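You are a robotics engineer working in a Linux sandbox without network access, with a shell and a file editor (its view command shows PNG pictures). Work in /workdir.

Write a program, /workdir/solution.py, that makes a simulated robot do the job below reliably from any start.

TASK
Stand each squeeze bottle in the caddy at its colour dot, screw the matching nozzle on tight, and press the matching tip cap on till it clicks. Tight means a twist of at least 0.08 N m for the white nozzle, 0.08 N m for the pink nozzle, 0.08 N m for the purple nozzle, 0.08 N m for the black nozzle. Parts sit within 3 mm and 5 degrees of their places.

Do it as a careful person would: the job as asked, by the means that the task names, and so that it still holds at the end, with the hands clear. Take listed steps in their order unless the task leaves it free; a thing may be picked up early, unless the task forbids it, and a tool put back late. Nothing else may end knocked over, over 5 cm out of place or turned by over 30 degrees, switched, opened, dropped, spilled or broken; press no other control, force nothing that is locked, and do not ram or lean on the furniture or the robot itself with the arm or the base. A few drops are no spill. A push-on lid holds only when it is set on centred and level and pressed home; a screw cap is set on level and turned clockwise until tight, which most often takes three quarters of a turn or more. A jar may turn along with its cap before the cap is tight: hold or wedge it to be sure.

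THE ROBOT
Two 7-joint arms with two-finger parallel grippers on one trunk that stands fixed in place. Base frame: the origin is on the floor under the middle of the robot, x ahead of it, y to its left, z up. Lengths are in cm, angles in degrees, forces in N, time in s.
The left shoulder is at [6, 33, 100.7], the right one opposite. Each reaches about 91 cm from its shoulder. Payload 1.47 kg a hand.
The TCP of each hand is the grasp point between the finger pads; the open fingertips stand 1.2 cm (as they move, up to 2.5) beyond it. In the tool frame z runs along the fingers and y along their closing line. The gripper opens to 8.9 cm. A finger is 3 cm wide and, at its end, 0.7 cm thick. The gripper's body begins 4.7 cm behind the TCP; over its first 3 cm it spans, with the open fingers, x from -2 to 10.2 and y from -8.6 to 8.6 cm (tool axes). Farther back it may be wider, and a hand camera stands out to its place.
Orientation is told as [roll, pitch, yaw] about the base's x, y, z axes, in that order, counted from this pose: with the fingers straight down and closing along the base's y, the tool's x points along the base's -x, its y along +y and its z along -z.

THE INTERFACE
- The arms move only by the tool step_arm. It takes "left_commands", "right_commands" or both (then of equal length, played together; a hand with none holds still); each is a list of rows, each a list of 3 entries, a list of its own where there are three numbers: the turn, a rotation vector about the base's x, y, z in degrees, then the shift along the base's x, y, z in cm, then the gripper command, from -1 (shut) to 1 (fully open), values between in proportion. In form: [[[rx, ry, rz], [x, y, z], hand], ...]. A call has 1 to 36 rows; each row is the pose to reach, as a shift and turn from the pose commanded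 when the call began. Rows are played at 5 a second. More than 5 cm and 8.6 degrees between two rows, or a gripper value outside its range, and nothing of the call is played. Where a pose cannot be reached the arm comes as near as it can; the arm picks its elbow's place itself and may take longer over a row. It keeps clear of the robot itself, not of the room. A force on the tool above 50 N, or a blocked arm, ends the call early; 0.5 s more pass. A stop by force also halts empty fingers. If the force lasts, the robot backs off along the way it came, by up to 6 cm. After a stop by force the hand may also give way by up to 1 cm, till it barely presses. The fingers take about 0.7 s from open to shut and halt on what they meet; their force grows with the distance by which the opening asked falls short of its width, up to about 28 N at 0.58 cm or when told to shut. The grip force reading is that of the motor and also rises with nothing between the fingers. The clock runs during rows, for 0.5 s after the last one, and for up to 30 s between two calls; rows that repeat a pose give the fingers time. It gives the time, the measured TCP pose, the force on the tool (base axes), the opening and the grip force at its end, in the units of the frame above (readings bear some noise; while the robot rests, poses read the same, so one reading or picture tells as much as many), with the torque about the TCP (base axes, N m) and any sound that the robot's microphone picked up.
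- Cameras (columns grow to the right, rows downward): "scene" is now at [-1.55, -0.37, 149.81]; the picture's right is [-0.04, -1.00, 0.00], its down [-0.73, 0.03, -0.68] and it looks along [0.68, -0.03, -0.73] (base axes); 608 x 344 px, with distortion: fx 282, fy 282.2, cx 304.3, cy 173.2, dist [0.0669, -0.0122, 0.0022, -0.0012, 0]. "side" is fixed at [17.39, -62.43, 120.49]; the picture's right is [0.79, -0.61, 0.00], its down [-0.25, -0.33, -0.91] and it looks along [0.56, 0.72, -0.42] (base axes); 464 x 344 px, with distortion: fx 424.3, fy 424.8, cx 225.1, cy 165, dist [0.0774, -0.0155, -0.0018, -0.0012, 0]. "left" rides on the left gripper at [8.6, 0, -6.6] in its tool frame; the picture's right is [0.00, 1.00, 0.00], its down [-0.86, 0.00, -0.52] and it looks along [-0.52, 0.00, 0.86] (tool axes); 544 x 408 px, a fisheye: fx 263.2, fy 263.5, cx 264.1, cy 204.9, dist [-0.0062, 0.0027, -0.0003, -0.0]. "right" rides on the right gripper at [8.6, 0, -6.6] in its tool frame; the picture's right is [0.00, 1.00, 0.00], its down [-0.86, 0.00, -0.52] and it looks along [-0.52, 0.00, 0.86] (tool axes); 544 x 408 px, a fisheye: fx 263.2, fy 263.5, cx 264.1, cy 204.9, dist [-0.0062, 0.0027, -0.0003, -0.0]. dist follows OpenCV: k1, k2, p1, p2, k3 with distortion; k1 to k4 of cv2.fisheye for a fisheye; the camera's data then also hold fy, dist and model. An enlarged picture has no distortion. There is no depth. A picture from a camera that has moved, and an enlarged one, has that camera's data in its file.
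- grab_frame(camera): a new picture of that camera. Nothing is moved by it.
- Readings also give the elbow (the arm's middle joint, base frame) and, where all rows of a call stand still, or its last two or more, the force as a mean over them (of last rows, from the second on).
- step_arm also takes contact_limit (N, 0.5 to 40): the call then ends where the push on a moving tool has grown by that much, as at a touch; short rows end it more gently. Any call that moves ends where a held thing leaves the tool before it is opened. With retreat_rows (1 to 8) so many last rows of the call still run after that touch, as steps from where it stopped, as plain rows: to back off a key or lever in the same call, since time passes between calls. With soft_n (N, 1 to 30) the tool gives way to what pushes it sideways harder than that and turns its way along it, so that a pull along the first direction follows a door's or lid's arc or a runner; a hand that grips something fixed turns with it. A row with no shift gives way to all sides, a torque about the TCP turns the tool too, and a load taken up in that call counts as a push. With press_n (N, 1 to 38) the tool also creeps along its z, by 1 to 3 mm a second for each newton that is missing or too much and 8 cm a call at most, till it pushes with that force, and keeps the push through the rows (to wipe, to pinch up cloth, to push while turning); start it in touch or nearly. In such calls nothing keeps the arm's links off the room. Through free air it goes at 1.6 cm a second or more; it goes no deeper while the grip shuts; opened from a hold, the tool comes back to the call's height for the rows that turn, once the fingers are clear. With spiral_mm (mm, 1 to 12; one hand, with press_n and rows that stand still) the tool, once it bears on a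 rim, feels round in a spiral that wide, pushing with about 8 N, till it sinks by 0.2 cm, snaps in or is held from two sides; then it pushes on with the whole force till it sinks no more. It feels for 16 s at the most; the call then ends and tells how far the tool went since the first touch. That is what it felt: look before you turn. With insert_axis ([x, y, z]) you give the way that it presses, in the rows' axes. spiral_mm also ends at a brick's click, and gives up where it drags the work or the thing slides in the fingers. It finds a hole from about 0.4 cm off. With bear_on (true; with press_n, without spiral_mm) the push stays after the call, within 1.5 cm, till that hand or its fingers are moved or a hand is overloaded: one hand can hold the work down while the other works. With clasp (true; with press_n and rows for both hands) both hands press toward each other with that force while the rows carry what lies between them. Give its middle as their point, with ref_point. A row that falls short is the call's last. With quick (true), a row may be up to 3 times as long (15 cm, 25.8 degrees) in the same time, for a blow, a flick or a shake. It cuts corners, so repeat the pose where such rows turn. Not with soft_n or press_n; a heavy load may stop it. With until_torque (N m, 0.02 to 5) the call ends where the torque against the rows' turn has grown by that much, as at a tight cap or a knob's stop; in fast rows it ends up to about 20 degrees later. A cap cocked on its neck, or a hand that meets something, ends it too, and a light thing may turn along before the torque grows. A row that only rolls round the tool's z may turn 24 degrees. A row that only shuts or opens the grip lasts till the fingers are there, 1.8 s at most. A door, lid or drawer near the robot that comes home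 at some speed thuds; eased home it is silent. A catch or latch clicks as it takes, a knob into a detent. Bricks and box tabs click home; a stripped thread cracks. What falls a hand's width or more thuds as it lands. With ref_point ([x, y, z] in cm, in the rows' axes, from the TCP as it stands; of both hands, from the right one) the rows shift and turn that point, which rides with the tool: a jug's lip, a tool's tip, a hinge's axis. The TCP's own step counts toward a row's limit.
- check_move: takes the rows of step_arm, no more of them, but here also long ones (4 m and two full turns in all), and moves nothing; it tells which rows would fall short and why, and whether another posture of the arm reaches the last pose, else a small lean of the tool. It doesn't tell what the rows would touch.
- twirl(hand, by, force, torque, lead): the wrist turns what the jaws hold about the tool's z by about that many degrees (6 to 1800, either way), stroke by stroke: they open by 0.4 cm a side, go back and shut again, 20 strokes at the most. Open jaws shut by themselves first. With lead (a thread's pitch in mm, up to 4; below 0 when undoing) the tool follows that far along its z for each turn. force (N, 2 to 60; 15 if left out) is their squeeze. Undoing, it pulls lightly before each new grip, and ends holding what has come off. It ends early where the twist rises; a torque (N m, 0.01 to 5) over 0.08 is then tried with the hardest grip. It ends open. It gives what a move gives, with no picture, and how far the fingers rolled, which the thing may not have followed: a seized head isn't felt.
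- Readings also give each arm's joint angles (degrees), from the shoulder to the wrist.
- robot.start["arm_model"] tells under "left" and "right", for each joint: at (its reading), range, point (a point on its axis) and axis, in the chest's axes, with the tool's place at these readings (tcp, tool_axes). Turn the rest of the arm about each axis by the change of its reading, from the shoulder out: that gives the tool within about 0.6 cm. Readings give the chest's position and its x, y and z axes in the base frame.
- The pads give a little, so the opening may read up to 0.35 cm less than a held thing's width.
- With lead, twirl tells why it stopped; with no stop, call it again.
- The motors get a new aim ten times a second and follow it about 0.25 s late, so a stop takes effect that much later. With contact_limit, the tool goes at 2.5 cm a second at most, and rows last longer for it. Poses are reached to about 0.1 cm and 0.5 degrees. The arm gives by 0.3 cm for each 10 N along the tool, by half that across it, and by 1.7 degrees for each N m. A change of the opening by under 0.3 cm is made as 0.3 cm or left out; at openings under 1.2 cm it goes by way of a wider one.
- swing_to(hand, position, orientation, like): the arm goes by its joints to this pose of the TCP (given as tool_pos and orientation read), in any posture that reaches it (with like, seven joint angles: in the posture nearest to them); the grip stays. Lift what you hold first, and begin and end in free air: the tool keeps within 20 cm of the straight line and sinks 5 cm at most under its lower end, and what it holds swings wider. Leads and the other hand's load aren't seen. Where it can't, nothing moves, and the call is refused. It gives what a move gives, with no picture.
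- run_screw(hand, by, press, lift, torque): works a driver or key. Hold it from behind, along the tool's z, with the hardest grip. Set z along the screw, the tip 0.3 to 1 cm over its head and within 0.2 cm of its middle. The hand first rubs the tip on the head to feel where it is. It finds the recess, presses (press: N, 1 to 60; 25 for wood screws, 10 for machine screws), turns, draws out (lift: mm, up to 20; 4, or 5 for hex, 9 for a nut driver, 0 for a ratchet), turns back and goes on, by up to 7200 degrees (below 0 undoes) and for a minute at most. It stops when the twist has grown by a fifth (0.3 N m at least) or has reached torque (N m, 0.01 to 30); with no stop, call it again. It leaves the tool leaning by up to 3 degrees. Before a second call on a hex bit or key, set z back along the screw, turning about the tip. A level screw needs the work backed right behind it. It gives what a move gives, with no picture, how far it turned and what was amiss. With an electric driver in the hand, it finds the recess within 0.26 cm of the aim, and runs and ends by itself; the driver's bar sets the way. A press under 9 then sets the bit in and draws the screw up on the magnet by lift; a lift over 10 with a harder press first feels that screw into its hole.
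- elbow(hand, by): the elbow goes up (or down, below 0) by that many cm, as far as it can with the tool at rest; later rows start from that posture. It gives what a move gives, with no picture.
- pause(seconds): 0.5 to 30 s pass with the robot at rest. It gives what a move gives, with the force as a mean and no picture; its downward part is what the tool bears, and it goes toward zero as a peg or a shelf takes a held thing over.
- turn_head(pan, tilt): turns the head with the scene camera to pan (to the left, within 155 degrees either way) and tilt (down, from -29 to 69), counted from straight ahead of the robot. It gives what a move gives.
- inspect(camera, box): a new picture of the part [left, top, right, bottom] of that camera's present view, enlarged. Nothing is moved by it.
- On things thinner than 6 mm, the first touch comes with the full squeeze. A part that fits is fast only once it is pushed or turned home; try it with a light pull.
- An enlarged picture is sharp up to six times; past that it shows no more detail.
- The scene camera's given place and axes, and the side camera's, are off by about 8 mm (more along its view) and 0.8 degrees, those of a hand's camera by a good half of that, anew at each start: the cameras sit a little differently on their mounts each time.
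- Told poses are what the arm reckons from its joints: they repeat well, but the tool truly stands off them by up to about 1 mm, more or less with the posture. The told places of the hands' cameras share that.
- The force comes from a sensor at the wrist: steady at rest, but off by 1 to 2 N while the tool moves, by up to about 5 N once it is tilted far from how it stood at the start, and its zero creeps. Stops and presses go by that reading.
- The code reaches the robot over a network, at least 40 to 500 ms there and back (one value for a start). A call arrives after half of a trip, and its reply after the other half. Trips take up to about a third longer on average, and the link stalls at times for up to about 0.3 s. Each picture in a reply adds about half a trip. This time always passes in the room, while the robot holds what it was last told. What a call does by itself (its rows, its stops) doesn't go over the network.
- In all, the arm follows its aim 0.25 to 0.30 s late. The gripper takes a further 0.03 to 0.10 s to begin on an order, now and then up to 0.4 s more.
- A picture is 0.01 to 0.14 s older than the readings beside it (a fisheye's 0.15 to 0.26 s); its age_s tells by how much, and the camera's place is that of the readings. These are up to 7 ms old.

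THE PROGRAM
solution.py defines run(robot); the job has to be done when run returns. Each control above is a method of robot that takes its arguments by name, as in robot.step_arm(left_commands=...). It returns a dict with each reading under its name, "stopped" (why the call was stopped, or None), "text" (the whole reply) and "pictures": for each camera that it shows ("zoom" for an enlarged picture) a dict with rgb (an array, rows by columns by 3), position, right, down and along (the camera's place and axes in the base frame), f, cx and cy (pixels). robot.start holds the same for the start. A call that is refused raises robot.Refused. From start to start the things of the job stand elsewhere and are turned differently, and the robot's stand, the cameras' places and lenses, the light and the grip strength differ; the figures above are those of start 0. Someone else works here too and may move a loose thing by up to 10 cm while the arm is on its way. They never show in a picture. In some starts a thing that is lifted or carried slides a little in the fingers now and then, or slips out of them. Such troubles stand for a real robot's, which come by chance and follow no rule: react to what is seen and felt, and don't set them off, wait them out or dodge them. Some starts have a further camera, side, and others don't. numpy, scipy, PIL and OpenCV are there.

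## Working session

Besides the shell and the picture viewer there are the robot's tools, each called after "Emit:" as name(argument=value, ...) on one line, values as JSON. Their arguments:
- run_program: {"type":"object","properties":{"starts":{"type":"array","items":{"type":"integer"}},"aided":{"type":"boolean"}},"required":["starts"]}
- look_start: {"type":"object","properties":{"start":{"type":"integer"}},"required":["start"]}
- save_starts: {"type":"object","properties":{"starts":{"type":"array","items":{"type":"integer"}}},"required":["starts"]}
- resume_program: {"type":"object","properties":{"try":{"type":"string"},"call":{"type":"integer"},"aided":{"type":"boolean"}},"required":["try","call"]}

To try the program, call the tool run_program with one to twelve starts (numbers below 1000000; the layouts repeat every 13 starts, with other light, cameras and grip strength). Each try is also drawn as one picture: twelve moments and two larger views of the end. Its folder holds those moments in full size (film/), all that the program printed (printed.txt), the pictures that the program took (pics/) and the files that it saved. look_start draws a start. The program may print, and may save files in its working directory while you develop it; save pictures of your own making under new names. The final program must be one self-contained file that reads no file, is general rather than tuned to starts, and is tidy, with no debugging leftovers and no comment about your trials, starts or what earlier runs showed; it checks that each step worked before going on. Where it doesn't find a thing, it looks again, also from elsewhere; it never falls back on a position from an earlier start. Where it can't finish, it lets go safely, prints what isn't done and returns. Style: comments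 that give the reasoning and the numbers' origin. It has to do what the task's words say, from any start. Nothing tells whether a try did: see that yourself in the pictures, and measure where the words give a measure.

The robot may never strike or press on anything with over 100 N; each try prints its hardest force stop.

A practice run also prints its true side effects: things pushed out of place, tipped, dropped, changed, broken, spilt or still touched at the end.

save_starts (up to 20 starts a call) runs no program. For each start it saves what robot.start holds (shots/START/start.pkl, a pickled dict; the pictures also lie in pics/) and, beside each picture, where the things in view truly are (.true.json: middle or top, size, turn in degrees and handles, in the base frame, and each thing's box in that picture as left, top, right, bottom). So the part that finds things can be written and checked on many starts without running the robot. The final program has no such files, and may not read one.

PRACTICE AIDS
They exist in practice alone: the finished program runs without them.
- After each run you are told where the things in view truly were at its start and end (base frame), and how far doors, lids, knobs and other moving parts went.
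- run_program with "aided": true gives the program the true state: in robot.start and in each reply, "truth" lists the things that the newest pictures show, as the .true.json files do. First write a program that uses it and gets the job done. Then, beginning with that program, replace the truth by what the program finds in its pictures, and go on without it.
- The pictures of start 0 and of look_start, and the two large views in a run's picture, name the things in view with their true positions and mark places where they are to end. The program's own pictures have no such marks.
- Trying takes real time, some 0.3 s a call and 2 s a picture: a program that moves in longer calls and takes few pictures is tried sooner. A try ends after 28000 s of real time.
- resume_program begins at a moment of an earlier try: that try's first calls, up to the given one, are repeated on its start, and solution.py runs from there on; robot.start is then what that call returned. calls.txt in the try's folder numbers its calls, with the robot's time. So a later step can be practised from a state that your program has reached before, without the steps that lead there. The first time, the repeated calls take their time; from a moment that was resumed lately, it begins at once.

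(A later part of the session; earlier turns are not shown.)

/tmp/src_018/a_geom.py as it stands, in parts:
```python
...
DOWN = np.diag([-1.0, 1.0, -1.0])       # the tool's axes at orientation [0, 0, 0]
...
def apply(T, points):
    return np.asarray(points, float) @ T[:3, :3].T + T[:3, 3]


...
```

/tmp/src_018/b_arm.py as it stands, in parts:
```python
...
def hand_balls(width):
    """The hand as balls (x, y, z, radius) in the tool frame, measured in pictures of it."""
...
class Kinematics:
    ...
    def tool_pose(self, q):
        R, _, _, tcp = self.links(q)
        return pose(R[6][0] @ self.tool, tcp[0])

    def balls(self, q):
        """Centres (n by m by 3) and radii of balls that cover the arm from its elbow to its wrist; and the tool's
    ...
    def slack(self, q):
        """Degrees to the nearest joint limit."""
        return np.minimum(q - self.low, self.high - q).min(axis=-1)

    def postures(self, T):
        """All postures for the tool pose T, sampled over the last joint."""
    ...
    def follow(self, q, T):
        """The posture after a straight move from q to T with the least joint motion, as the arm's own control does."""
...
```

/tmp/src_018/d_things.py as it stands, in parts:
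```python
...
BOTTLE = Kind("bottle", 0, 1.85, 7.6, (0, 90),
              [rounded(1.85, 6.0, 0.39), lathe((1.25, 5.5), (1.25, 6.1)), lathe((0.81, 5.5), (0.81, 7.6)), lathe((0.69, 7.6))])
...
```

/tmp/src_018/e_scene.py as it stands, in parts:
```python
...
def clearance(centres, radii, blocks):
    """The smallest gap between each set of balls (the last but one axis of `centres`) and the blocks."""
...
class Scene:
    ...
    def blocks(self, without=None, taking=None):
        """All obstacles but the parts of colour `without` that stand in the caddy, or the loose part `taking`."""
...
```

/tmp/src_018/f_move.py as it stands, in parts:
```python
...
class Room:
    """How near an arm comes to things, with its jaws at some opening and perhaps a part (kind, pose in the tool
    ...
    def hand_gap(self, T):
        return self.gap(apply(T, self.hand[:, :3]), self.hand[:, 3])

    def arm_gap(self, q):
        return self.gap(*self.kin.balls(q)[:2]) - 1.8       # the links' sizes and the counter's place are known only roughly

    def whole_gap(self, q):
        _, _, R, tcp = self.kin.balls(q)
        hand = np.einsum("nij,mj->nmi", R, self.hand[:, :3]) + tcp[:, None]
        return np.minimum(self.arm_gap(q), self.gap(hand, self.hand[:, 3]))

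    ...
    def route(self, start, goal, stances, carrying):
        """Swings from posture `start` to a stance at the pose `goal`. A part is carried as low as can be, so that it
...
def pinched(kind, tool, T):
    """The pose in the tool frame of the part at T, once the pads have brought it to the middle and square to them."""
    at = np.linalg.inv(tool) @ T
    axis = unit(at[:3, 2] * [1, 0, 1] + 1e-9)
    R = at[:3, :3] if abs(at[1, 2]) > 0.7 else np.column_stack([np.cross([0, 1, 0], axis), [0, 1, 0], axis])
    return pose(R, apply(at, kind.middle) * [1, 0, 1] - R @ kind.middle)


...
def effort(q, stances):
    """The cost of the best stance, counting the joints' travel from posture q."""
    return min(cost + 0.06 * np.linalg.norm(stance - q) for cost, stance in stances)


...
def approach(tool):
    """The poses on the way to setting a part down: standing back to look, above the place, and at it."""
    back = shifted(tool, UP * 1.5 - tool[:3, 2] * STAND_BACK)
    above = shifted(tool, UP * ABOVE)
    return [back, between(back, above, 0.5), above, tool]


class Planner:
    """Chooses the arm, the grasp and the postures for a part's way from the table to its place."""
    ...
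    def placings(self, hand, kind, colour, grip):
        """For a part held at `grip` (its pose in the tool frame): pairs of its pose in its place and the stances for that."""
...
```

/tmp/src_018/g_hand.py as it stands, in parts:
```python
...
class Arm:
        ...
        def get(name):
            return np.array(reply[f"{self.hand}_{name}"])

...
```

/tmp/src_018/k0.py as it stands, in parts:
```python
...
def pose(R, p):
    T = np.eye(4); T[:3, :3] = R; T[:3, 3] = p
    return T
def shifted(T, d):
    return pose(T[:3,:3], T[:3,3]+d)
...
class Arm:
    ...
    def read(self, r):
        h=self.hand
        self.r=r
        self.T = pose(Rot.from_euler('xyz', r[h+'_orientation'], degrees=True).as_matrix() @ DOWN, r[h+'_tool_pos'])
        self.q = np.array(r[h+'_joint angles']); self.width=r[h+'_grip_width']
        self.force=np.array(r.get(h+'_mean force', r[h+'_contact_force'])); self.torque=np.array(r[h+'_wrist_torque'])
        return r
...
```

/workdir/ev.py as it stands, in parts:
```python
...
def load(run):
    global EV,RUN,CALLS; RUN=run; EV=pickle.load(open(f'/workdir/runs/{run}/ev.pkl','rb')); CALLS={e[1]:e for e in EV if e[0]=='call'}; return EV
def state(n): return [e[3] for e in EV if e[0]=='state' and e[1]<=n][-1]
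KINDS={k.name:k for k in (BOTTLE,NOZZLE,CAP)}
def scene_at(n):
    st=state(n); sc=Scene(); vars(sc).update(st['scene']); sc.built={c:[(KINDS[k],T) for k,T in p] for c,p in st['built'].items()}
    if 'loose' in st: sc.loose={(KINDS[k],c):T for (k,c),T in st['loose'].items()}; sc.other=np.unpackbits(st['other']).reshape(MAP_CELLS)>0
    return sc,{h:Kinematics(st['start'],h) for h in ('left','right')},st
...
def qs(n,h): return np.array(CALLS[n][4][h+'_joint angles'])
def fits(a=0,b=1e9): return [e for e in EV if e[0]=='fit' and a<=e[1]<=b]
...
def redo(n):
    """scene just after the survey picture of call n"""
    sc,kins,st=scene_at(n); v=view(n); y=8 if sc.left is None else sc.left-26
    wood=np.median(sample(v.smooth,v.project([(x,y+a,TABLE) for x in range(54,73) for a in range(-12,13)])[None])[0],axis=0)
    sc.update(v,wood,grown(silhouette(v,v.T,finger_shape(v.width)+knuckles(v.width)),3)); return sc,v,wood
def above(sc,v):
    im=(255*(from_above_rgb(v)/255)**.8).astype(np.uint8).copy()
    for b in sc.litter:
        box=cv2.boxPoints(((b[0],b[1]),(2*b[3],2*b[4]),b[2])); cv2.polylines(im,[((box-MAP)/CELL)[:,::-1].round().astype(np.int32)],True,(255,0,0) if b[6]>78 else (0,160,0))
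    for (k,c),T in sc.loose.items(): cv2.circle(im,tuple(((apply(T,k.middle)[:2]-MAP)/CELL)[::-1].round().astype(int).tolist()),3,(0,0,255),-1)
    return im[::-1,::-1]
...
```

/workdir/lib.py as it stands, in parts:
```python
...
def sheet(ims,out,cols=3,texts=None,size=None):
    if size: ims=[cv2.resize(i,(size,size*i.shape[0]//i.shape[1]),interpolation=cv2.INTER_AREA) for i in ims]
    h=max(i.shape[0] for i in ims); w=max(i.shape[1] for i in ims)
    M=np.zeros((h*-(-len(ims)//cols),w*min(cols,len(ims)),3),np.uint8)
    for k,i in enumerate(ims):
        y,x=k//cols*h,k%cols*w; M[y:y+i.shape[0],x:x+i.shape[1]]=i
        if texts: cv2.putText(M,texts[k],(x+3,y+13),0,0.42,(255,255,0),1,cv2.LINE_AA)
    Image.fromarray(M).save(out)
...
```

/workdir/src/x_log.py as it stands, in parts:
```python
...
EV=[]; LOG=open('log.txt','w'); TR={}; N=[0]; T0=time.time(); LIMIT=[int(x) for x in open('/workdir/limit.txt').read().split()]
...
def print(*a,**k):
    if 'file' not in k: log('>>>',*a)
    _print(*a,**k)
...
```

```bash
cd /workdir && cat ev.py lib.py lg.sh ed.py; ls
```

```text
exec(open('/workdir/lib.py').read())
def load(run):
    global EV,RUN,CALLS; RUN=run; EV=pickle.load(open(f'/workdir/runs/{run}/ev.pkl','rb')); CALLS={e[1]:e for e in EV if e[0]=='call'}; return EV
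def state(n): return [e[3] for e in EV if e[0]=='state' and e[1]<=n][-1]
KINDS={k.name:k for k in (BOTTLE,NOZZLE,CAP)}
def scene_at(n):
    st=state(n); sc=Scene(); vars(sc).update(st['scene']); sc.built={c:[(KINDS[k],T) for k,T in p] for c,p in st['built'].items()}
    if 'loose' in st: sc.loose={(KINDS[k],c):T for (k,c),T in st['loose'].items()}; sc.other=np.unpackbits(st['other']).reshape(MAP_CELLS)>0
    return sc,{h:Kinematics(st['start'],h) for h in ('left','right')},st
def view(n):
    views=[e for e in EV if e[0]=='view']; k=[e[1] for e in views].index(n); e=views[k]
    f=sorted(glob.glob(f'/workdir/runs/{RUN}/pics/*_zoom.png'),key=lambda f:int(f.split('/')[-1].split('_')[0]))[k][:-4]
    p=json.load(open(f+'.json')); p['rgb']=np.array(Image.open(f+'.png').convert('RGB'))
    v=View(p,e[2]); v.T,v.width,v.hand,v.truth=e[3:7]; v.n=n; return v
def qs(n,h): return np.array(CALLS[n][4][h+'_joint angles'])
def fits(a=0,b=1e9): return [e for e in EV if e[0]=='fit' and a<=e[1]<=b]
SH={'caddy':CADDY_MARKS,**{k:v.shape for k,v in KINDS.items()}}
def drawfit(e,s=1,gamma=.7):
    n,scr=e[7][-1]; return draw(view(n),[(e[5],SH[e[3]],[(a,[Piece(p) for p in ps]) for a,ps in scr])],s,gamma)

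def surveys(): 
    return [e[1] for e in EV if e[0]=='view' and CALLS[e[1]][3]['box'][2]-CALLS[e[1]][3]['box'][0]>330]
def redo(n):
    """scene just after the survey picture of call n"""
    sc,kins,st=scene_at(n); v=view(n); y=8 if sc.left is None else sc.left-26
    wood=np.median(sample(v.smooth,v.project([(x,y+a,TABLE) for x in range(54,73) for a in range(-12,13)])[None])[0],axis=0)
    sc.update(v,wood,grown(silhouette(v,v.T,finger_shape(v.width)+knuckles(v.width)),3)); return sc,v,wood
def above(sc,v):
    im=(255*(from_above_rgb(v)/255)**.8).astype(np.uint8).copy()
    for b in sc.litter:
        box=cv2.boxPoints(((b[0],b[1]),(2*b[3],2*b[4]),b[2])); cv2.polylines(im,[((box-MAP)/CELL)[:,::-1].round().astype(np.int32)],True,(255,0,0) if b[6]>78 else (0,160,0))
    for (k,c),T in sc.loose.items(): cv2.circle(im,tuple(((apply(T,k.middle)[:2]-MAP)/CELL)[::-1].round().astype(int).tolist()),3,(0,0,255),-1)
    return im[::-1,::-1]
def from_above_rgb(v): return sample(v.rgb,v.project(np.dstack([MAP_X,MAP_Y,np.full(MAP_CELLS,TABLE)])))
def maskim(sc,v):
    im=np.zeros_like(v.rgb,np.uint8); im[sc.foreign]=(90,90,0)
    for c,col in zip(COLOURS,((255,255,255),(255,80,160),(150,60,255),(0,140,255))): im[sc.masks[c]]=col
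    return im
import pickle, glob, json, time, sys
from PIL import Image
for f in sorted(glob.glob('/workdir/src/[a-v]_*.py')): exec(compile(open(f).read(),f,'exec'))
np.set_printoptions(precision=2,suppress=True,linewidth=170)
import dev
def told(p): return pose(np.array([p['right'],p['down'],p['along']]).T,p['position'])
def draw(view,items,s=1,gamma=1.0):
    im=(255*(view.rgb/255)**gamma).astype(np.uint8); im=cv2.resize(im,None,fx=s,fy=s,interpolation=cv2.INTER_CUBIC)
    for T,shape,screens,*col in items:
        p,n=outline(view,T,shape,screens); uv=view.project(apply(T,p))
        for u,v in ((uv+.5)*s-.5).round().astype(int): im[v:v+1+(s>1),u:u+1+(s>1)]=col[0] if col else (0,255,0)
    return im
def sheet(ims,out,cols=3,texts=None,size=None):
    if size: ims=[cv2.resize(i,(size,size*i.shape[0]//i.shape[1]),interpolation=cv2.INTER_AREA) for i in ims]
    h=max(i.shape[0] for i in ims); w=max(i.shape[1] for i in ims)
    M=np.zeros((h*-(-len(ims)//cols),w*min(cols,len(ims)),3),np.uint8)
    for k,i in enumerate(ims):
        y,x=k//cols*h,k%cols*w; M[y:y+i.shape[0],x:x+i.shape[1]]=i
        if texts: cv2.putText(M,texts[k],(x+3,y+13),0,0.42,(255,255,0),1,cv2.LINE_AA)
    Image.fromarray(M).save(out)
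from scipy import optimize
def outline_idx(view,T,shape,screens=(),step=5):
    out=[];base=np.r_[0,np.cumsum([len(p.points) for p in shape])]; A=[];B=[];S=[];Nn=[]
    for k,piece in enumerate(shape):
        uv=view.project(apply(T,piece.points)); loop=cv2.convexHull(uv.astype(np.float32),returnPoints=False)[:,0]
        sides=uv[np.roll(loop,-1)]-uv[loop]; ends=np.r_[0,np.cumsum(np.linalg.norm(sides,axis=1))]
        s=np.arange(step/2,ends[-1],step); i=np.searchsorted(ends,s)-1
        A+=[base[k]+loop[i]];B+=[base[k]+np.roll(loop,-1)[i]];S+=[(s-ends[i])/(ends[i+1]-ends[i])];Nn+=[unit(sides[i])[:,::-1]*[1,-1]]
    A,B,S,Nn=np.concatenate(A),np.concatenate(B),np.concatenate(S)[:,None],np.vstack(Nn)
    P=np.vstack([p.points for p in shape]); world=apply(T,P[A]*(1-S)+P[B]*S); seen=view.shows(view.project(world))
    for at,pieces in [(T,shape),*screens]:
        back=np.linalg.inv(at); eye,there=apply(back,view.eye),apply(back,world)
        for piece in pieces: seen[seen]=~piece.hides(eye,there[seen])
    return A[seen],B[seen],S[seen],Nn[seen]
def bundle(build,g,sig,obs,Ts,tsig,slacks=(8,6,4,3,2,2,1.5,1.5)):
    """obs: (pose index, view, arg, screens); build(g,arg)->list of point arrays"""
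    g=np.array(g,float); g0=g.copy(); ng=len(g); Ts=list(Ts); sig=np.array(sig,float)
    for slack in slacks:
        H=np.diag(np.r_[1/sig**2,np.tile(1/np.array(tsig,float)**2,len(Ts))]); b=np.zeros(len(H)); b[:ng]=(g0-g)/sig**2; ws=[];rs=[]
        for k,view,arg,screens in obs:
            T=Ts[k]; A,B,S,Nn=outline_idx(view,T,[Piece(p) for p in build(g,arg)],screens)
            def uvs(g,T):
                P=np.vstack(build(g,arg)); return view.project(apply(T,P[A]*(1-S)+P[B]*S))
            uv=uvs(g,T); J=[np.sum((uvs(g+d,T)-uv)*Nn,1)*1e3 for d in np.eye(ng)*1e-3]
            J+=[np.sum((uvs(g,shifted(turned(T,d[3:],T[:3,3]),d[:3]))-uv)*Nn,1)*1e3 for d in np.eye(6)*1e-3]
            J=np.array(J).T; clear,where=edges_across(view,uv,Nn,int(3*slack)+2)
            W=clear*np.exp(-.5*(where/slack)**2); w=W.max(1); m=where[np.arange(len(J)),W.argmax(1)]
            ix=np.r_[np.arange(ng),ng+6*k+np.arange(6)]; H[np.ix_(ix,ix)]+=(J.T*w)@J; b[ix]+=J.T@(w*m); ws+=[w];rs+=[m]
        x=np.linalg.solve(H,b); g+=x[:ng]
        Ts=[shifted(turned(T,d[3:],T[:3,3]),d[:3]) for T,d in zip(Ts,x[ng:].reshape(-1,6))]
        w=np.concatenate(ws);r=np.concatenate(rs)
    print('score',w.mean().round(3),'rms',np.sqrt((w*r*r).sum()/w.sum()).round(2))
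    return g,np.sqrt(np.diag(np.linalg.inv(H)))[:ng],Ts
#!/bin/sh
# lg.sh RUN FROM TO : compact log
awk -v a=$2 -v b=$3 '$1>=a && $1<=b' /workdir/runs/$1/log.txt | sed 's/ F \[/F[/; s/   */ /g; s/(\(right\|left\) hand): the//; s/; the commanded.*//; s/{.until_torque.: /UT/; s/{.contact_limit.: /CL/; s/ squeeze//' | cut -c1-${4:-170}
def edit(f,*pairs):
    f='/workdir/'+f; s=open(f).read()
    for a,b in pairs:
        if isinstance(a,tuple):
            i=s.index(a[0]); j=s.index(a[1],i) if a[1] else len(s); s=s[:i]+b+s[j:]
        else:
            assert a in s,(f,a); s=s.replace(a,b)
    open(f,'w').write(s)
dev.py
e1.py
e2.py
e3.py
e4.py
e5.py
e6.py
e7.py
e8.py
e9.py
ed.py
ev.py
lg.sh
lib.py
limit.txt
log.txt
mk.sh
mont.py
mounts.pkl
pics
runs
shots
solution.py
src
start0
summ.py
t1.py
t10.py
t11.py
t12.py
t13.py
t14.py
t15.py
t16.py
t17.py
t2.py
t3.py
t4.py
t4b.py
t5.py
t6.py
t7.py
t8.py
t9.py
v
```

```bash
cd /workdir && ls runs | tail -30; ls runs/018* -d | head -20; R=$(ls -d runs/018*114* | head -1); echo $R; grep -n ">>>" $R/log.txt | head -30
```

```text
014_start0
014_start2
014_start3
015_start0
016_start1
016_start2
017_start100
017_start101
017_start102
017_start103
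017_start104
017_start105
017_start106
017_start107
017_start108
017_start109
017_start110
017_start111
018_start112
018_start113
018_start114
018_start115
018_start116
018_start117
018_start118
018_start119
018_start120
018_start121
018_start122
018_start123
runs/018_start112
runs/018_start113
runs/018_start114
runs/018_start115
runs/018_start116
runs/018_start117
runs/018_start118
runs/018_start119
runs/018_start120
runs/018_start121
runs/018_start122
runs/018_start123
runs/018_start114
77:  71 >>> purple bottle: in place
110:  98 >>> trouble: the right arm finds no clear way
112:  98 >>> trouble: the right arm finds no clear way
114:  98 >>> trouble: the right arm finds no clear way
116:  98 >>> trouble: the right arm finds no clear way
118:  98 >>> trouble: the right arm finds no clear way
120:  98 >>> trouble: the right arm finds no clear way
122:  98 >>> trouble: the right arm finds no clear way
124:  98 >>> trouble: the right arm finds no clear way
126:  98 >>> trouble: the right arm finds no clear way
128:  98 >>> trouble: the right arm finds no clear way
130:  98 >>> trouble: the right arm finds no clear way
132:  98 >>> trouble: the right arm finds no clear way
134:  98 >>> trouble: the right arm finds no clear way
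143: 105 >>> white: NOT DONE: bottle stood in the caddy, nozzle screwed tight, tip cap pressed on
144: 105 >>> pink: NOT DONE: bottle stood in the caddy, nozzle screwed tight, tip cap pressed on
145: 105 >>> purple: NOT DONE: nozzle screwed tight, tip cap pressed on
146: 105 >>> black: NOT DONE: bottle stood in the caddy, nozzle screwed tight, tip cap pressed on
147: 105 >>> 105 calls, 276s real, cpu 79s
```

```bash
cd /workdir && ./lg.sh 018_start114 71 105 200 | head -70; cat > /tmp/a.py <<'E'
exec(open('/workdir/ev.py').read())
load('018_start114')
sc,kins,st=scene_at(97)
print([ (e[1],e[2]) for e in EV if e[0]=='state'])
r=CALLS[98][4]; 
T=pose(Rotation.from_euler("xyz", r["right_orientation"], degrees=True).as_matrix() @ DOWN, r["right_tool_pos"])
print(T)
st=state(98); print(st['arms']['right'][2], st['loose'].keys())
sc,kins,st=scene_at(98)
held=st['arms']['right'][2]; held=(KINDS[held[0]],held[1])
room=Room(kins['right'],sc.blocks(),3.68,held)
c=apply(T,room.hand[:,:3])
for b in sc.blocks():
    g=[clearance(c[i:i+1],room.hand[i:i+1,3],[b]) for i in range(len(c))]
    if min(g)<1: print(np.array(b),'ball',np.argmin(g),c[np.argmin(g)],room.hand[np.argmin(g)],min(g))
for t in r['truth']: print(t['name'],t['centre'],t.get('size'))
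E
OMP_NUM_THREADS=1 python /tmp/a.py
```

```text
 71 fit locate bottle 0.70 moved 0.09 0.1 purple bottle err [-0. -0.03 -0.01] tilt 0.0/0 yaw 0.2
 71 >>> purple bottle: in place
 71 == survey
 72 92s sw r 0 [ 53.51 6.64 106.56] w 4.51F[-0.1 0.2 0.2] Mz -0.01 dq 0 
 73 94s st r 3 [ 53.51 6.65 106.68] w 4.51F[0.02 0.16 0.04] Mz -0.01 
 74 96s st r 1 [ 53.51 6.65 106.68] w 8.89F[-0.09 0.22 0.06] Mz -0.01 
 75 fit find_caddy caddy 0.92 moved 0.17 0.0 bottle caddy err [0.15 0.13 0.07] tilt 0.0/0 yaw 0.1
 76 rec 76 bottle [ 62.38 -18.5 78.56] 0.52 white bottle err [ 8.33 -7.68 -1.95] tilt 90.0/0 yaw -0.7
 77 rec 77 bottle [56. 31.25 78.56] 0.44 black bottle err [-1.16 11.71 -1.95] tilt 90.0/0 yaw 7.2
 78 rec 78 bottle [84.75 31.25 78.56] 0.40 pink bottle err [15.21 8.31 -1.95] tilt 90.0/0 yaw -39.9
 79 rec 79 bottle [60.12 31.25 78.56] 0.44 black bottle err [ 0.45 11.72 -1.95] tilt 90.0/0 yaw 7.2
 80 rec 80 bottle [72.88 31.25 78.56] 0.39 pink bottle err [ 6.5 8.27 -1.95] tilt 90.0/0 yaw -39.9
 81 rec 81 bottle [65.38 31.25 78.56] 0.38 pink bottle err [-2.88 8.24 -1.95] tilt 90.0/0 yaw -39.8
 82 rec 82 bottle [77. 31.25 78.56] 0.39 pink bottle err [ 8.72 8.29 -1.95] tilt 90.0/0 yaw -39.8
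 83 rec 83 bottle [ 62.38 -18.5 78.56] 0.52 white bottle err [ 8.33 -7.68 -1.95] tilt 90.0/0 yaw -0.7
 84 rec 84 bottle [56. 31.25 78.56] 0.44 black bottle err [-1.16 11.71 -1.95] tilt 90.0/0 yaw 7.2
 85 rec 85 bottle [84.75 31.25 78.56] 0.40 pink bottle err [17.25 8.31 -1.95] tilt 90.0/0 yaw -39.8
 86 rec 86 bottle [60.12 31.25 78.56] 0.44 black bottle err [ 0.45 11.72 -1.95] tilt 90.0/0 yaw 7.2
 87 rec 87 bottle [72.88 31.25 78.56] 0.39 pink bottle err [ 6.97 8.27 -1.95] tilt 90.0/0 yaw -39.9
 88 rec 88 bottle [65.38 31.25 78.56] 0.39 pink bottle err [ 0.42 8.25 -1.95] tilt 90.0/0 yaw -39.8
 89 rec 89 bottle [77. 31.25 78.56] 0.39 pink bottle err [ 8.62 8.29 -1.95] tilt 90.0/0 yaw -39.8
 89 == pick bottle black right
 90 109s st r 1 [ 53.51 6.65 106.68] w 5.08F[-0.02 0.26 0.17] Mz -0.03 
 91 111s sw r 0 [54.8 17.17 93. ] w 5.08F[-0.1 0.1 0.4] Mz -0.01 dq 2 
 92 112s sw r 0 [55.52 22.4 86.27] w 5.08F[0.2 0.3 0.6] Mz -0.02 dq 3 
 93 113s st r 3 [55.48 22.43 86.26] w 5.08F[0.07 0.15 0.67] Mz -0.01 
 94 fit <genexpr> bottle 0.71 moved 0.09 0.0 black bottle err [ 0.02 -0.07 -0. ] tilt 0.0/0 yaw -0.1
 94 fit <genexpr> bottle 0.71 moved 0.09 14.0 black bottle err [ 0.02 -0.07 -0. ] tilt 0.0/0 yaw -0.0
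 94 fit <genexpr> bottle 0.71 moved 0.09 13.9 black bottle err [ 0.02 -0.07 -0. ] tilt 0.0/0 yaw -0.1
 95 115s st r 3 [55.38 22.43 86.23] w 5.08F[0.08 0.07 0.48] Mz 0.0 
 96 119s st r 17 [55.4 22.35 80.23] w 5.08F[0.1 0.03 0.52] Mz 0.0 CL3.5} 
 97 120s st r 1 [55.41 22.38 80.26] w 3.67F[ 0.06 -0.15 0.68] Mz 0.0 
 98 122s st r 4 [55.39 22.36 83.26] w 3.67F[-0.04 0.22 -0.27] Mz -0.01 
 98 == place bottle black
 98 >>> trouble: the right arm finds no clear way
 98 == put_down bottle
 98 >>> trouble: the right arm finds no clear way
 98 == put_down bottle
 98 >>> trouble: the right arm finds no clear way
 98 == put_down bottle
 98 >>> trouble: the right arm finds no clear way
 98 == put_down bottle
 98 >>> trouble: the right arm finds no clear way
 98 == put_down bottle
 98 >>> trouble: the right arm finds no clear way
 98 == put_down bottle
 98 >>> trouble: the right arm finds no clear way
 98 == put_down bottle
 98 >>> trouble: the right arm finds no clear way
 98 == put_down bottle
 98 >>> trouble: the right arm finds no clear way
 98 == put_down bottle
 98 >>> trouble: the right arm finds no clear way
 98 == put_down bottle
 98 >>> trouble: the right arm finds no clear way
 98 == put_down bottle
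 98 >>> trouble: the right arm finds no clear way
 98 == put_down bottle
 98 >>> trouble: the right arm finds no clear way
 99 154s st r 21 [55.43 22.43 80.26] w 3.67F[ 0.4 -0.1 0.6] Mz -0.01 CL3.5} ["stopped in row 9  force on the tool changed by as much as was asked
 100 155s st r 1 [55.44 22.42 80.27] w 4.51F[ 0.28 -0.01 0.45] Mz 0.02 
 101 157s st r 4 [55.4 22.31 83.3 ] w 4.51F[0.06 0.07 0.69] Mz -0.03 
 101 == park
 102 164s sw r 0 [ 62.39 -9.8 111.54] w 4.51F[0.1 0.3 1. ] Mz -0.04 dq 1 
 103 166s sw r 0 [ 46.05 -41.65 117.75] w 4.51F[0.2 0.2 0.6] Mz -0.02 dq 3 
 104 168s sw r 0 [ 33.08 -48.01 110.01] w 4.51F[0.1 0.3 0.5] Mz -0.01 dq 1 
 105 170s st r 3 [ 33.08 -48. 110.02] w 4.51F[0.18 0.21 0.63] Mz -0.01 
 105 >>> white: NOT DONE: bottle stood in the caddy, nozzle screwed tight, tip cap pressed on
 105 >>> pink: NOT DONE: bottle stood in the caddy, nozzle screwed tight, tip cap pressed on
 105 >>> purple: NOT DONE: nozzle screwed tight, tip cap pressed on
[(0, 'survey'), (49, 'pick'), (71, 'survey'), (89, 'pick')]
[[ 0.66 -0.13  0.74 55.39]
 [-0.08 -0.99 -0.1  22.36]
 [ 0.74  0.   -0.67 83.26]
 [ 0.    0.    0.    1.  ]]
None dict_keys([('bottle', 'pink'), ('bottle', 'black')])Traceback (most recent call last):
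  File "/tmp/a.py", line 10, in <module>
    held=st['arms']['right'][2]; held=(KINDS[held[0]],held[1])
                                             ~~~~^^^
TypeError: 'NoneType' object is not subscriptable
```

```bash
cd /workdir && cat > /tmp/a.py <<'E'
exec(open('/workdir/ev.py').read())
load('018_start114')
def TT(n,h='right'):
    r=CALLS[n][4]; return pose(Rotation.from_euler("xyz", r[h+"_orientation"], degrees=True).as_matrix() @ DOWN, r[h+"_tool_pos"])
sc,kins,st=scene_at(98)
seen=fits(94,94)[0][5]; sc.loose.pop((BOTTLE,'black'))
held=(BOTTLE,pinched(BOTTLE,TT(96),seen)); T=TT(98)
room=Room(kins['right'],sc.blocks(),3.68,held)
c=apply(T,room.hand[:,:3])
for b in sc.blocks():
    g=[clearance(c[i:i+1],room.hand[i:i+1,3],[b]) for i in range(len(c))]
    if min(g)<1: print(np.array(b),'ball',np.argmin(g),c[np.argmin(g)],room.hand[np.argmin(g)],min(g))
for t in EV[[i for i,e in enumerate(EV) if e[0]=='view' and e[1]==75][0]][6]: print(t['name'],t['centre'],t.get('size'),t['tilt'])
sc,v,wood=redo(75)
sheet([v.rgb.astype(np.uint8),above(sc,v)],'v/m.png',2)
print(v.rgb.shape)
E
OMP_NUM_THREADS=1 python /tmp/a.py
```

```text
bottle caddy [76.9, 11.7, 75.6] [25.0, 7.5, 3.2] 0
white squeeze bottle [55.0, -13.9, 77.8] [3.7, 3.7, 7.6] 0
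pink squeeze bottle [68.2, 25.9, 77.8] [3.7, 3.7, 7.6] 0
purple squeeze bottle [77.8, 8.8, 78.6] [3.7, 3.7, 7.6] 0
black squeeze bottle [55.9, 22.4, 77.8] [3.7, 3.7, 7.6] 0
white nozzle [61.9, 5.4, 75.3] [2.6, 2.6, 3.5] 90
white tip cap [57.0, 3.7, 74.7] [1.4, 1.4, 1.6] 90
pink nozzle [62.6, -7.4, 75.3] [2.6, 2.6, 3.5] 90
pink tip cap [53.4, 14.0, 74.7] [1.4, 1.4, 1.6] 90
purple nozzle [62.7, 13.7, 75.3] [2.6, 2.6, 3.5] 90
purple tip cap [65.5, -13.6, 74.7] [1.4, 1.4, 1.6] 90
black nozzle [68.7, 13.7, 75.3] [2.6, 2.6, 3.5] 90
black tip cap [50.9, 0.6, 74.7] [1.4, 1.4, 1.6] 90
label card [62.0, 53.0, 91.1] [12.7, 7.6, 0.2] 0
green dosing cup [54.2, -19.8, 76.0] [4.2, 4.2, 4.0] 0
(544, 544, 3)
```

View /workdir/v/m.png

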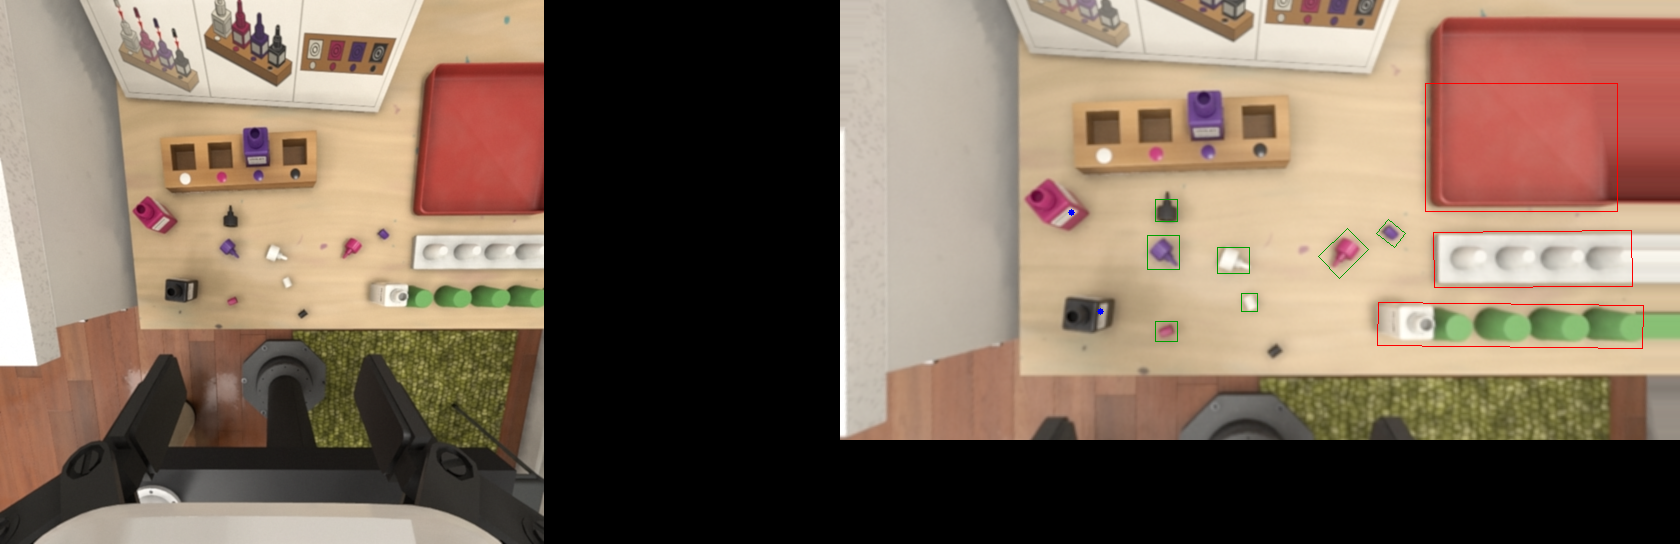

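```bash
cd /workdir && cat > /tmp/a.py <<'E'
exec(open('/workdir/ev.py').read())
load('018_start114')
def TT(n,h='right'):
    r=CALLS[n][4]; return pose(Rotation.from_euler("xyz", r[h+"_orientation"], degrees=True).as_matrix() @ DOWN, r[h+"_tool_pos"])
sc,kins,st=scene_at(98)
seen=fits(94,94)[0][5]; sc.loose.pop((BOTTLE,'black'))
held=(BOTTLE,pinched(BOTTLE,TT(96),seen)); T=TT(98)
centres,radii,_,_=kins['left'].balls(qs(98,'left')); hand=hand_balls(8.9)
other=np.vstack([centres[0],apply(TT(98,'left'),hand[:,:3])]),np.r_[radii,hand[:,3]]
room=Room(kins['right'],sc.blocks(),3.68,held,other)
q=qs(98,'right'); print(q,room.hand_gap(T),room.arm_gap(q),room.whole_gap(q[None]),kins['right'].slack(q))
print(np.array(sc.blocks()))
pl=Planner(sc,kins); ways=pl.placings('right',BOTTLE,'black',held[1])
goal,stances=min(ways,key=lambda w:effort(q,w[1])); print(len(ways),stances)
poses=approach(goal@np.linalg.inv(held[1]))
print(room.route(q,poses[0],stances,True))
P=kins['right'].postures(T); d=np.abs(P-q).max(1); print(P[np.argsort(d)[:6]],np.sort(d)[:6], len(P))
E
OMP_NUM_THREADS=1 python /tmp/a.py
```

```text
[ 45.2  55.5  21.8  70.  -77.5  60.3 107.2] 2.4211920166015624 [2.51] [2.38] 62.5
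[[  -1.5     0.      0.     23.5    45.      0.     75.  ]
 [  -1.      0.      0.      9.      9.      0.    165.  ]
 [  89.    -58.69    0.     41.     91.31    0.     74.  ]
 [  88.     92.21    0.     42.     57.79    0.     91.5 ]
 [  86.5    94.81    0.     43.5    55.19    0.     88.  ]
 [  96.     95.81    0.     34.     54.19    0.    106.  ]
 [  77.05   11.83  -87.91   12.5     3.75    0.     77.2 ]
 [ 106.31   10.6   -93.61   28.     20.      0.     84.  ]
 [ 107.91   10.5   -93.61   28.     20.      0.    125.  ]
 [  76.5   -30.31   90.     12.      7.94    1.     81.6 ]
 [  68.56   14.12   90.      1.44    1.38    0.67   77.6 ]
 [  65.76  -14.     49.4     1.4     1.15    0.54   75.7 ]
 [  63.38   14.5    90.      2.06    2.06    1.     77.6 ]
 [  63.28   -7.97   45.      1.86    2.52    0.97   77.6 ]
 [  62.44    5.75   90.      2.06    1.62    0.82   77.6 ]
 [  62.54  -31.67    0.44    3.48   12.38    1.     81.6 ]
 [  57.12    3.69   90.      1.      1.06    0.45   75.7 ]
 [  53.56   14.12   90.      1.31    1.25    0.6    75.7 ]
 [  54.27  -28.87   89.34   16.59    2.67    1.     81.6 ]
 [  68.36   25.96   40.36    1.85    1.85    0.39   80.1 ]
 [  68.36   25.96   40.36    0.9     0.9     0.9    81.6 ]
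 [  77.8     8.77 -177.82    1.85    1.85    0.39   80.89]
 [  77.8     8.77 -177.82    0.9     0.9     0.9    82.39]]
1 [(np.float64(0.6677525600369103), array([ 26.95,  37.39,   4.94,  90.59, -73.48,  24.1 ,  90.  ])), (np.float64(1.4617206878906563), array([ 41.76,  37.84, -14.62,  92.17, -58.98,  16.26,  84.  ])), (np.float64(6.216509205742299), array([ -10.07,   55.99,   62.17,   90.59, -106.52,   54.21,   90.  ])), (np.float64(8.077958887541559), array([ -16.57,   72.58,   80.78,   92.17, -121.02,   69.38,   84.  ])), (np.float64(9.609462735050407), array([ -17.45,   90.82,   96.09,   94.18, -136.41,   82.87,   75.  ])), (np.float64(15.199246738033132), array([ 54.59,  40.68, -30.59,  94.75, -39.06,   9.96,  72.  ])), (np.float64(30.033579041881815), array([ 62.58,  43.95, -39.28,  96.78, -18.25,   6.89,  57.  ])), (np.float64(36.798262620382594), array([ -13.32,  109.26,  111.11,   96.13, -153.68,   93.2 ,   63.  ]))]
None
[[  54.28   53.55    6.08   70.53  -65.53   53.27  105.  ]
 [  62.21   53.41   -7.01   71.38  -54.86   47.9   102.  ]
 [  67.96   54.2   -16.31   72.14  -46.46   44.33   99.  ]
 [  72.48   55.38  -23.58   72.81  -39.17   41.74   96.  ]
 [  24.87   73.87   67.64   70.53 -114.47   85.02  105.  ]
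 [  76.19   56.77  -29.53   73.37  -32.54   39.78   93.  ]] [15.72 28.81 38.11 45.38 45.84 51.33] 29
```

```bash
cd /workdir && cat >> /tmp/a.py <<'E'
_al=Room.along;_ho=Room.hops
def al(s,start,poses,stances):
    r=_al(s,start,poses,stances); print('along',len(poses),None if r is None else len(r), 'gaps',np.array([s.hand_gap(T) for T in poses]).min(), 'n',min(len(s.kin.postures(T)) for T in poses)); return r
def ho(s,way,stray):
    r=_ho(s,way,stray); print('  hops',r is not None,s.whole_gap(way).min()); return r
Room.along=al;Room.hops=ho
room.route(q,poses[0],stances,True)
print(poses[0],room.hand_gap(poses[0]),room.whole_gap(np.array([s[1] for s in stances])))
c=apply(poses[0],room.hand[:,:3])
for b in sc.blocks():
    g=[clearance(c[i:i+1],room.hand[i:i+1,3],[b]) for i in range(len(c))]
    if min(g)<1: print(np.array(b),'ball',np.argmin(g),c[np.argmin(g)],room.hand[np.argmin(g)],min(g))
E
OMP_NUM_THREADS=1 python /tmp/a.py | tail -60 | cut -c1-200
```

```text
 [  53.56   14.12   90.      1.31    1.25    0.6    75.7 ]
 [  54.27  -28.87   89.34   16.59    2.67    1.     81.6 ]
 [  68.36   25.96   40.36    1.85    1.85    0.39   80.1 ]
 [  68.36   25.96   40.36    0.9     0.9     0.9    81.6 ]
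 [  77.8     8.77 -177.82    1.85    1.85    0.39   80.89]
 [  77.8     8.77 -177.82    0.9     0.9     0.9    82.39]]
1 [(np.float64(0.6677525600369103), array([ 26.95,  37.39,   4.94,  90.59, -73.48,  24.1 ,  90.  ])), (np.float64(1.4617206878906563), array([ 41.76,  37.84, -14.62,  92.17, -58.98,  16.26,  84.  ])),
None
[[  54.28   53.55    6.08   70.53  -65.53   53.27  105.  ]
 [  62.21   53.41   -7.01   71.38  -54.86   47.9   102.  ]
 [  67.96   54.2   -16.31   72.14  -46.46   44.33   99.  ]
 [  72.48   55.38  -23.58   72.81  -39.17   41.74   96.  ]
 [  24.87   73.87   67.64   70.53 -114.47   85.02  105.  ]
 [  76.19   56.77  -29.53   73.37  -32.54   39.78   93.  ]] [15.72 28.81 38.11 45.38 45.84 51.33] 29
along 10 None gaps 0.8514378929138182 n 29
along 31 None gaps 1.0973804855346678 n 0
along 18 None gaps 0.8648091220855711 n 29
along 60 None gaps -2.602269029617309 n 0
along 18 None gaps 0.9360988998413085 n 29
along 60 None gaps 0.8234313392639159 n 0
along 12 None gaps 2.3769415283203124 n 29
along 33 None gaps 2.3769415283203124 n 0
along 20 None gaps 2.3769415283203124 n 29
along 62 None gaps -1.5279518127441407 n 0
along 20 None gaps 2.3769415283203124 n 29
along 62 None gaps 1.4398159027099613 n 0
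along 14 None gaps 2.3769415283203124 n 29
along 35 None gaps 2.3769415283203124 n 0
along 22 None gaps 2.3769415283203124 n 29
along 64 None gaps -0.36092708110809335 n 0
along 22 None gaps 2.3769415283203124 n 29
along 64 None gaps 1.4398159027099613 n 0
along 12 None gaps 2.3769415283203124 n 29
along 33 None gaps 2.3769415283203124 n 0
along 20 None gaps 2.3769415283203124 n 29
along 62 None gaps -1.5279518127441407 n 0
along 20 None gaps 2.3769415283203124 n 29
along 62 None gaps 2.3769415283203124 n 0
along 16 None gaps 2.3769415283203124 n 29
along 37 None gaps 2.3769415283203124 n 0
along 24 None gaps 2.3769415283203124 n 29
along 66 None gaps 2.3769415283203124 n 0
along 24 None gaps 2.3769415283203124 n 29
along 66 None gaps 2.3769415283203124 n 0
along 20 None gaps 2.3769415283203124 n 29
along 41 None gaps 2.3769415283203124 n 0
along 28 None gaps 2.3769415283203124 n 29
along 70 None gaps 2.3769415283203124 n 0
along 28 None gaps 2.3769415283203124 n 29
along 70 None gaps 2.3769415283203124 n 0
along 26 None gaps 2.3769415283203124 n 28
along 47 None gaps 2.3769415283203124 n 0
along 34 None gaps 2.3769415283203124 n 28
along 76 None gaps 2.3769415283203124 n 0
along 34 None gaps 2.3769415283203124 n 28
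along 76 None gaps 2.3769415283203124 n 0
[[ 0.67  0.04  0.74 70.21]
 [ 0.02 -1.    0.03  2.58]
 [ 0.74  0.   -0.67 89.32]
 [ 0.    0.    0.    1.  ]] 5.796844329833984 [5.8  5.16 5.8  5.8  5.8  2.48 0.74 5.8 ]
```

```bash
cd /workdir && cat >> /tmp/a.py <<'E'
print('----')
start=q; s=room
for (rise, back), (_, qq) in itertools.product(((0, 0), (6, 4), (12, 8), (20, 12)), stances[:2]):
    legs = [[start], [qq]]
    for leg, t in itertools.product(legs, (0.25, 0.5, 0.75, 1)):
        further = s.kin.follow(leg[-1], shifted(s.kin.tool_pose(leg[0]), [-back * t, 0, rise * t]))
        leg += [further] if further is not None and rise else []
    way = np.array([*legs[0], *np.linspace(legs[0][-1], legs[1][-1], 30)[1:-1], *legs[1][::-1]])
    print(rise,s.whole_gap(way).round(1)[::2], s.arm_gap(way).round(1)[::2])
print(qs(98,'left'),TT(98,'left'),centres)
E
OMP_NUM_THREADS=1 python /tmp/a.py | sed -n '/^----/,$p' | cut -c1-260
```

```text
----
0 [2.4 2.8 3.1 2.  1.  0.7 1.1 1.5 1.9 2.6 3.5 4.7 5.4 5.2 5.5] [2.5 2.9 3.3 3.8 4.2 4.6 5.  5.4 5.8 6.2 6.6 7.  7.4 7.8 8.2]
0 [ 2.4  2.3  2.4  2.2  0.8 -0.4 -0.5 -0.2  0.2  0.9  2.3  3.3  4.3  4.8  5. ] [2.5 2.6 2.7 2.9 3.  3.2 3.3 3.5 3.7 3.9 4.1 4.3 4.6 4.8 5. ]
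6 [2.4 1.4 0.5 0.9 1.3 1.7 2.1 2.5 2.9 3.3 3.7 4.1 4.5 4.9 5.3 5.7 6.  6.6 7.2] [2.5 1.4 0.5 0.9 1.3 1.7 2.1 2.5 2.9 3.3 3.7 4.1 4.5 4.9 5.3 5.7 6.  6.6 7.7]
6 [2.4 1.4 0.5 0.5 0.6 0.7 0.8 0.9 1.  1.2 1.4 1.6 1.8 2.  2.3 2.5 2.8 3.4 4.5] [2.5 1.4 0.5 0.5 0.6 0.7 0.8 0.9 1.  1.2 1.4 1.6 1.8 2.  2.3 2.5 2.8 3.4 4.5]
12 [ 2.4  0.5 -0.9 -0.5  0.   0.5  1.   1.4  1.9  2.3  2.8  3.2  3.6  4.1  4.5  4.9  5.3  5.6  7.2] [ 2.5  0.5 -0.9 -0.5  0.   0.5  1.   1.4  1.9  2.3  2.8  3.2  3.6  4.1  4.5  4.9  5.3  5.6  7.2]
12 [ 2.4  0.5 -0.9 -0.9 -0.7 -0.6 -0.4 -0.2  0.   0.3  0.6  0.9  1.3  1.6  2.   2.5  2.9  2.7  3.9] [ 2.5  0.5 -0.9 -0.9 -0.7 -0.6 -0.4 -0.2  0.   0.3  0.6  0.9  1.3  1.6  2.   2.5  2.9  2.7  3.9]
20 [ 2.4 -0.4 -2.6 -2.2 -1.7 -1.3 -0.8 -0.3  0.2  0.6  1.1  1.6  2.   2.4  2.8  3.2  3.6  5.   6.6] [ 2.5 -0.4 -2.6 -2.2 -1.7 -1.3 -0.8 -0.3  0.2  0.6  1.1  1.6  2.   2.4  2.8  3.2  3.6  5.   6.6]
20 [ 2.4 -0.4 -2.6 -2.6 -2.5 -2.4 -2.1 -1.9 -1.5 -1.1 -0.7 -0.2  0.3  0.7  1.3  1.9  2.6  3.1  3.4] [ 2.5 -0.4 -2.6 -2.6 -2.5 -2.4 -2.1 -1.9 -1.5 -1.1 -0.7 -0.2  0.3  0.7  1.3  1.9  2.6  3.1  3.4]
[-26.8 -45.7  -2.9 137.1   0.5  73.6  -9.3] [[  0.91   0.34   0.25  33.01]
 [  0.33  -0.94   0.09  47.99]
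 [  0.26   0.    -0.97 109.97]
 [  0.     0.     0.     1.  ]] [[[-12.7   31.1  124.67]
  [ -7.16  21.03 125.09]
  [ -9.17  33.2  128.56]
  [ -5.41  34.85 132.18]
  [ -4.28  28.56 130.75]
  [  1.29  35.11 132.14]
  [  7.99  35.37 132.1 ]
  [ 18.55  45.73 131.61]
  [ 22.41  38.73 131.97]
  [ 13.38  40.61 131.88]
  [ 15.31  37.11 132.06]
  [ 26.75  45.81 134.23]
  [ 28.11  46.28 128.93]]]
```

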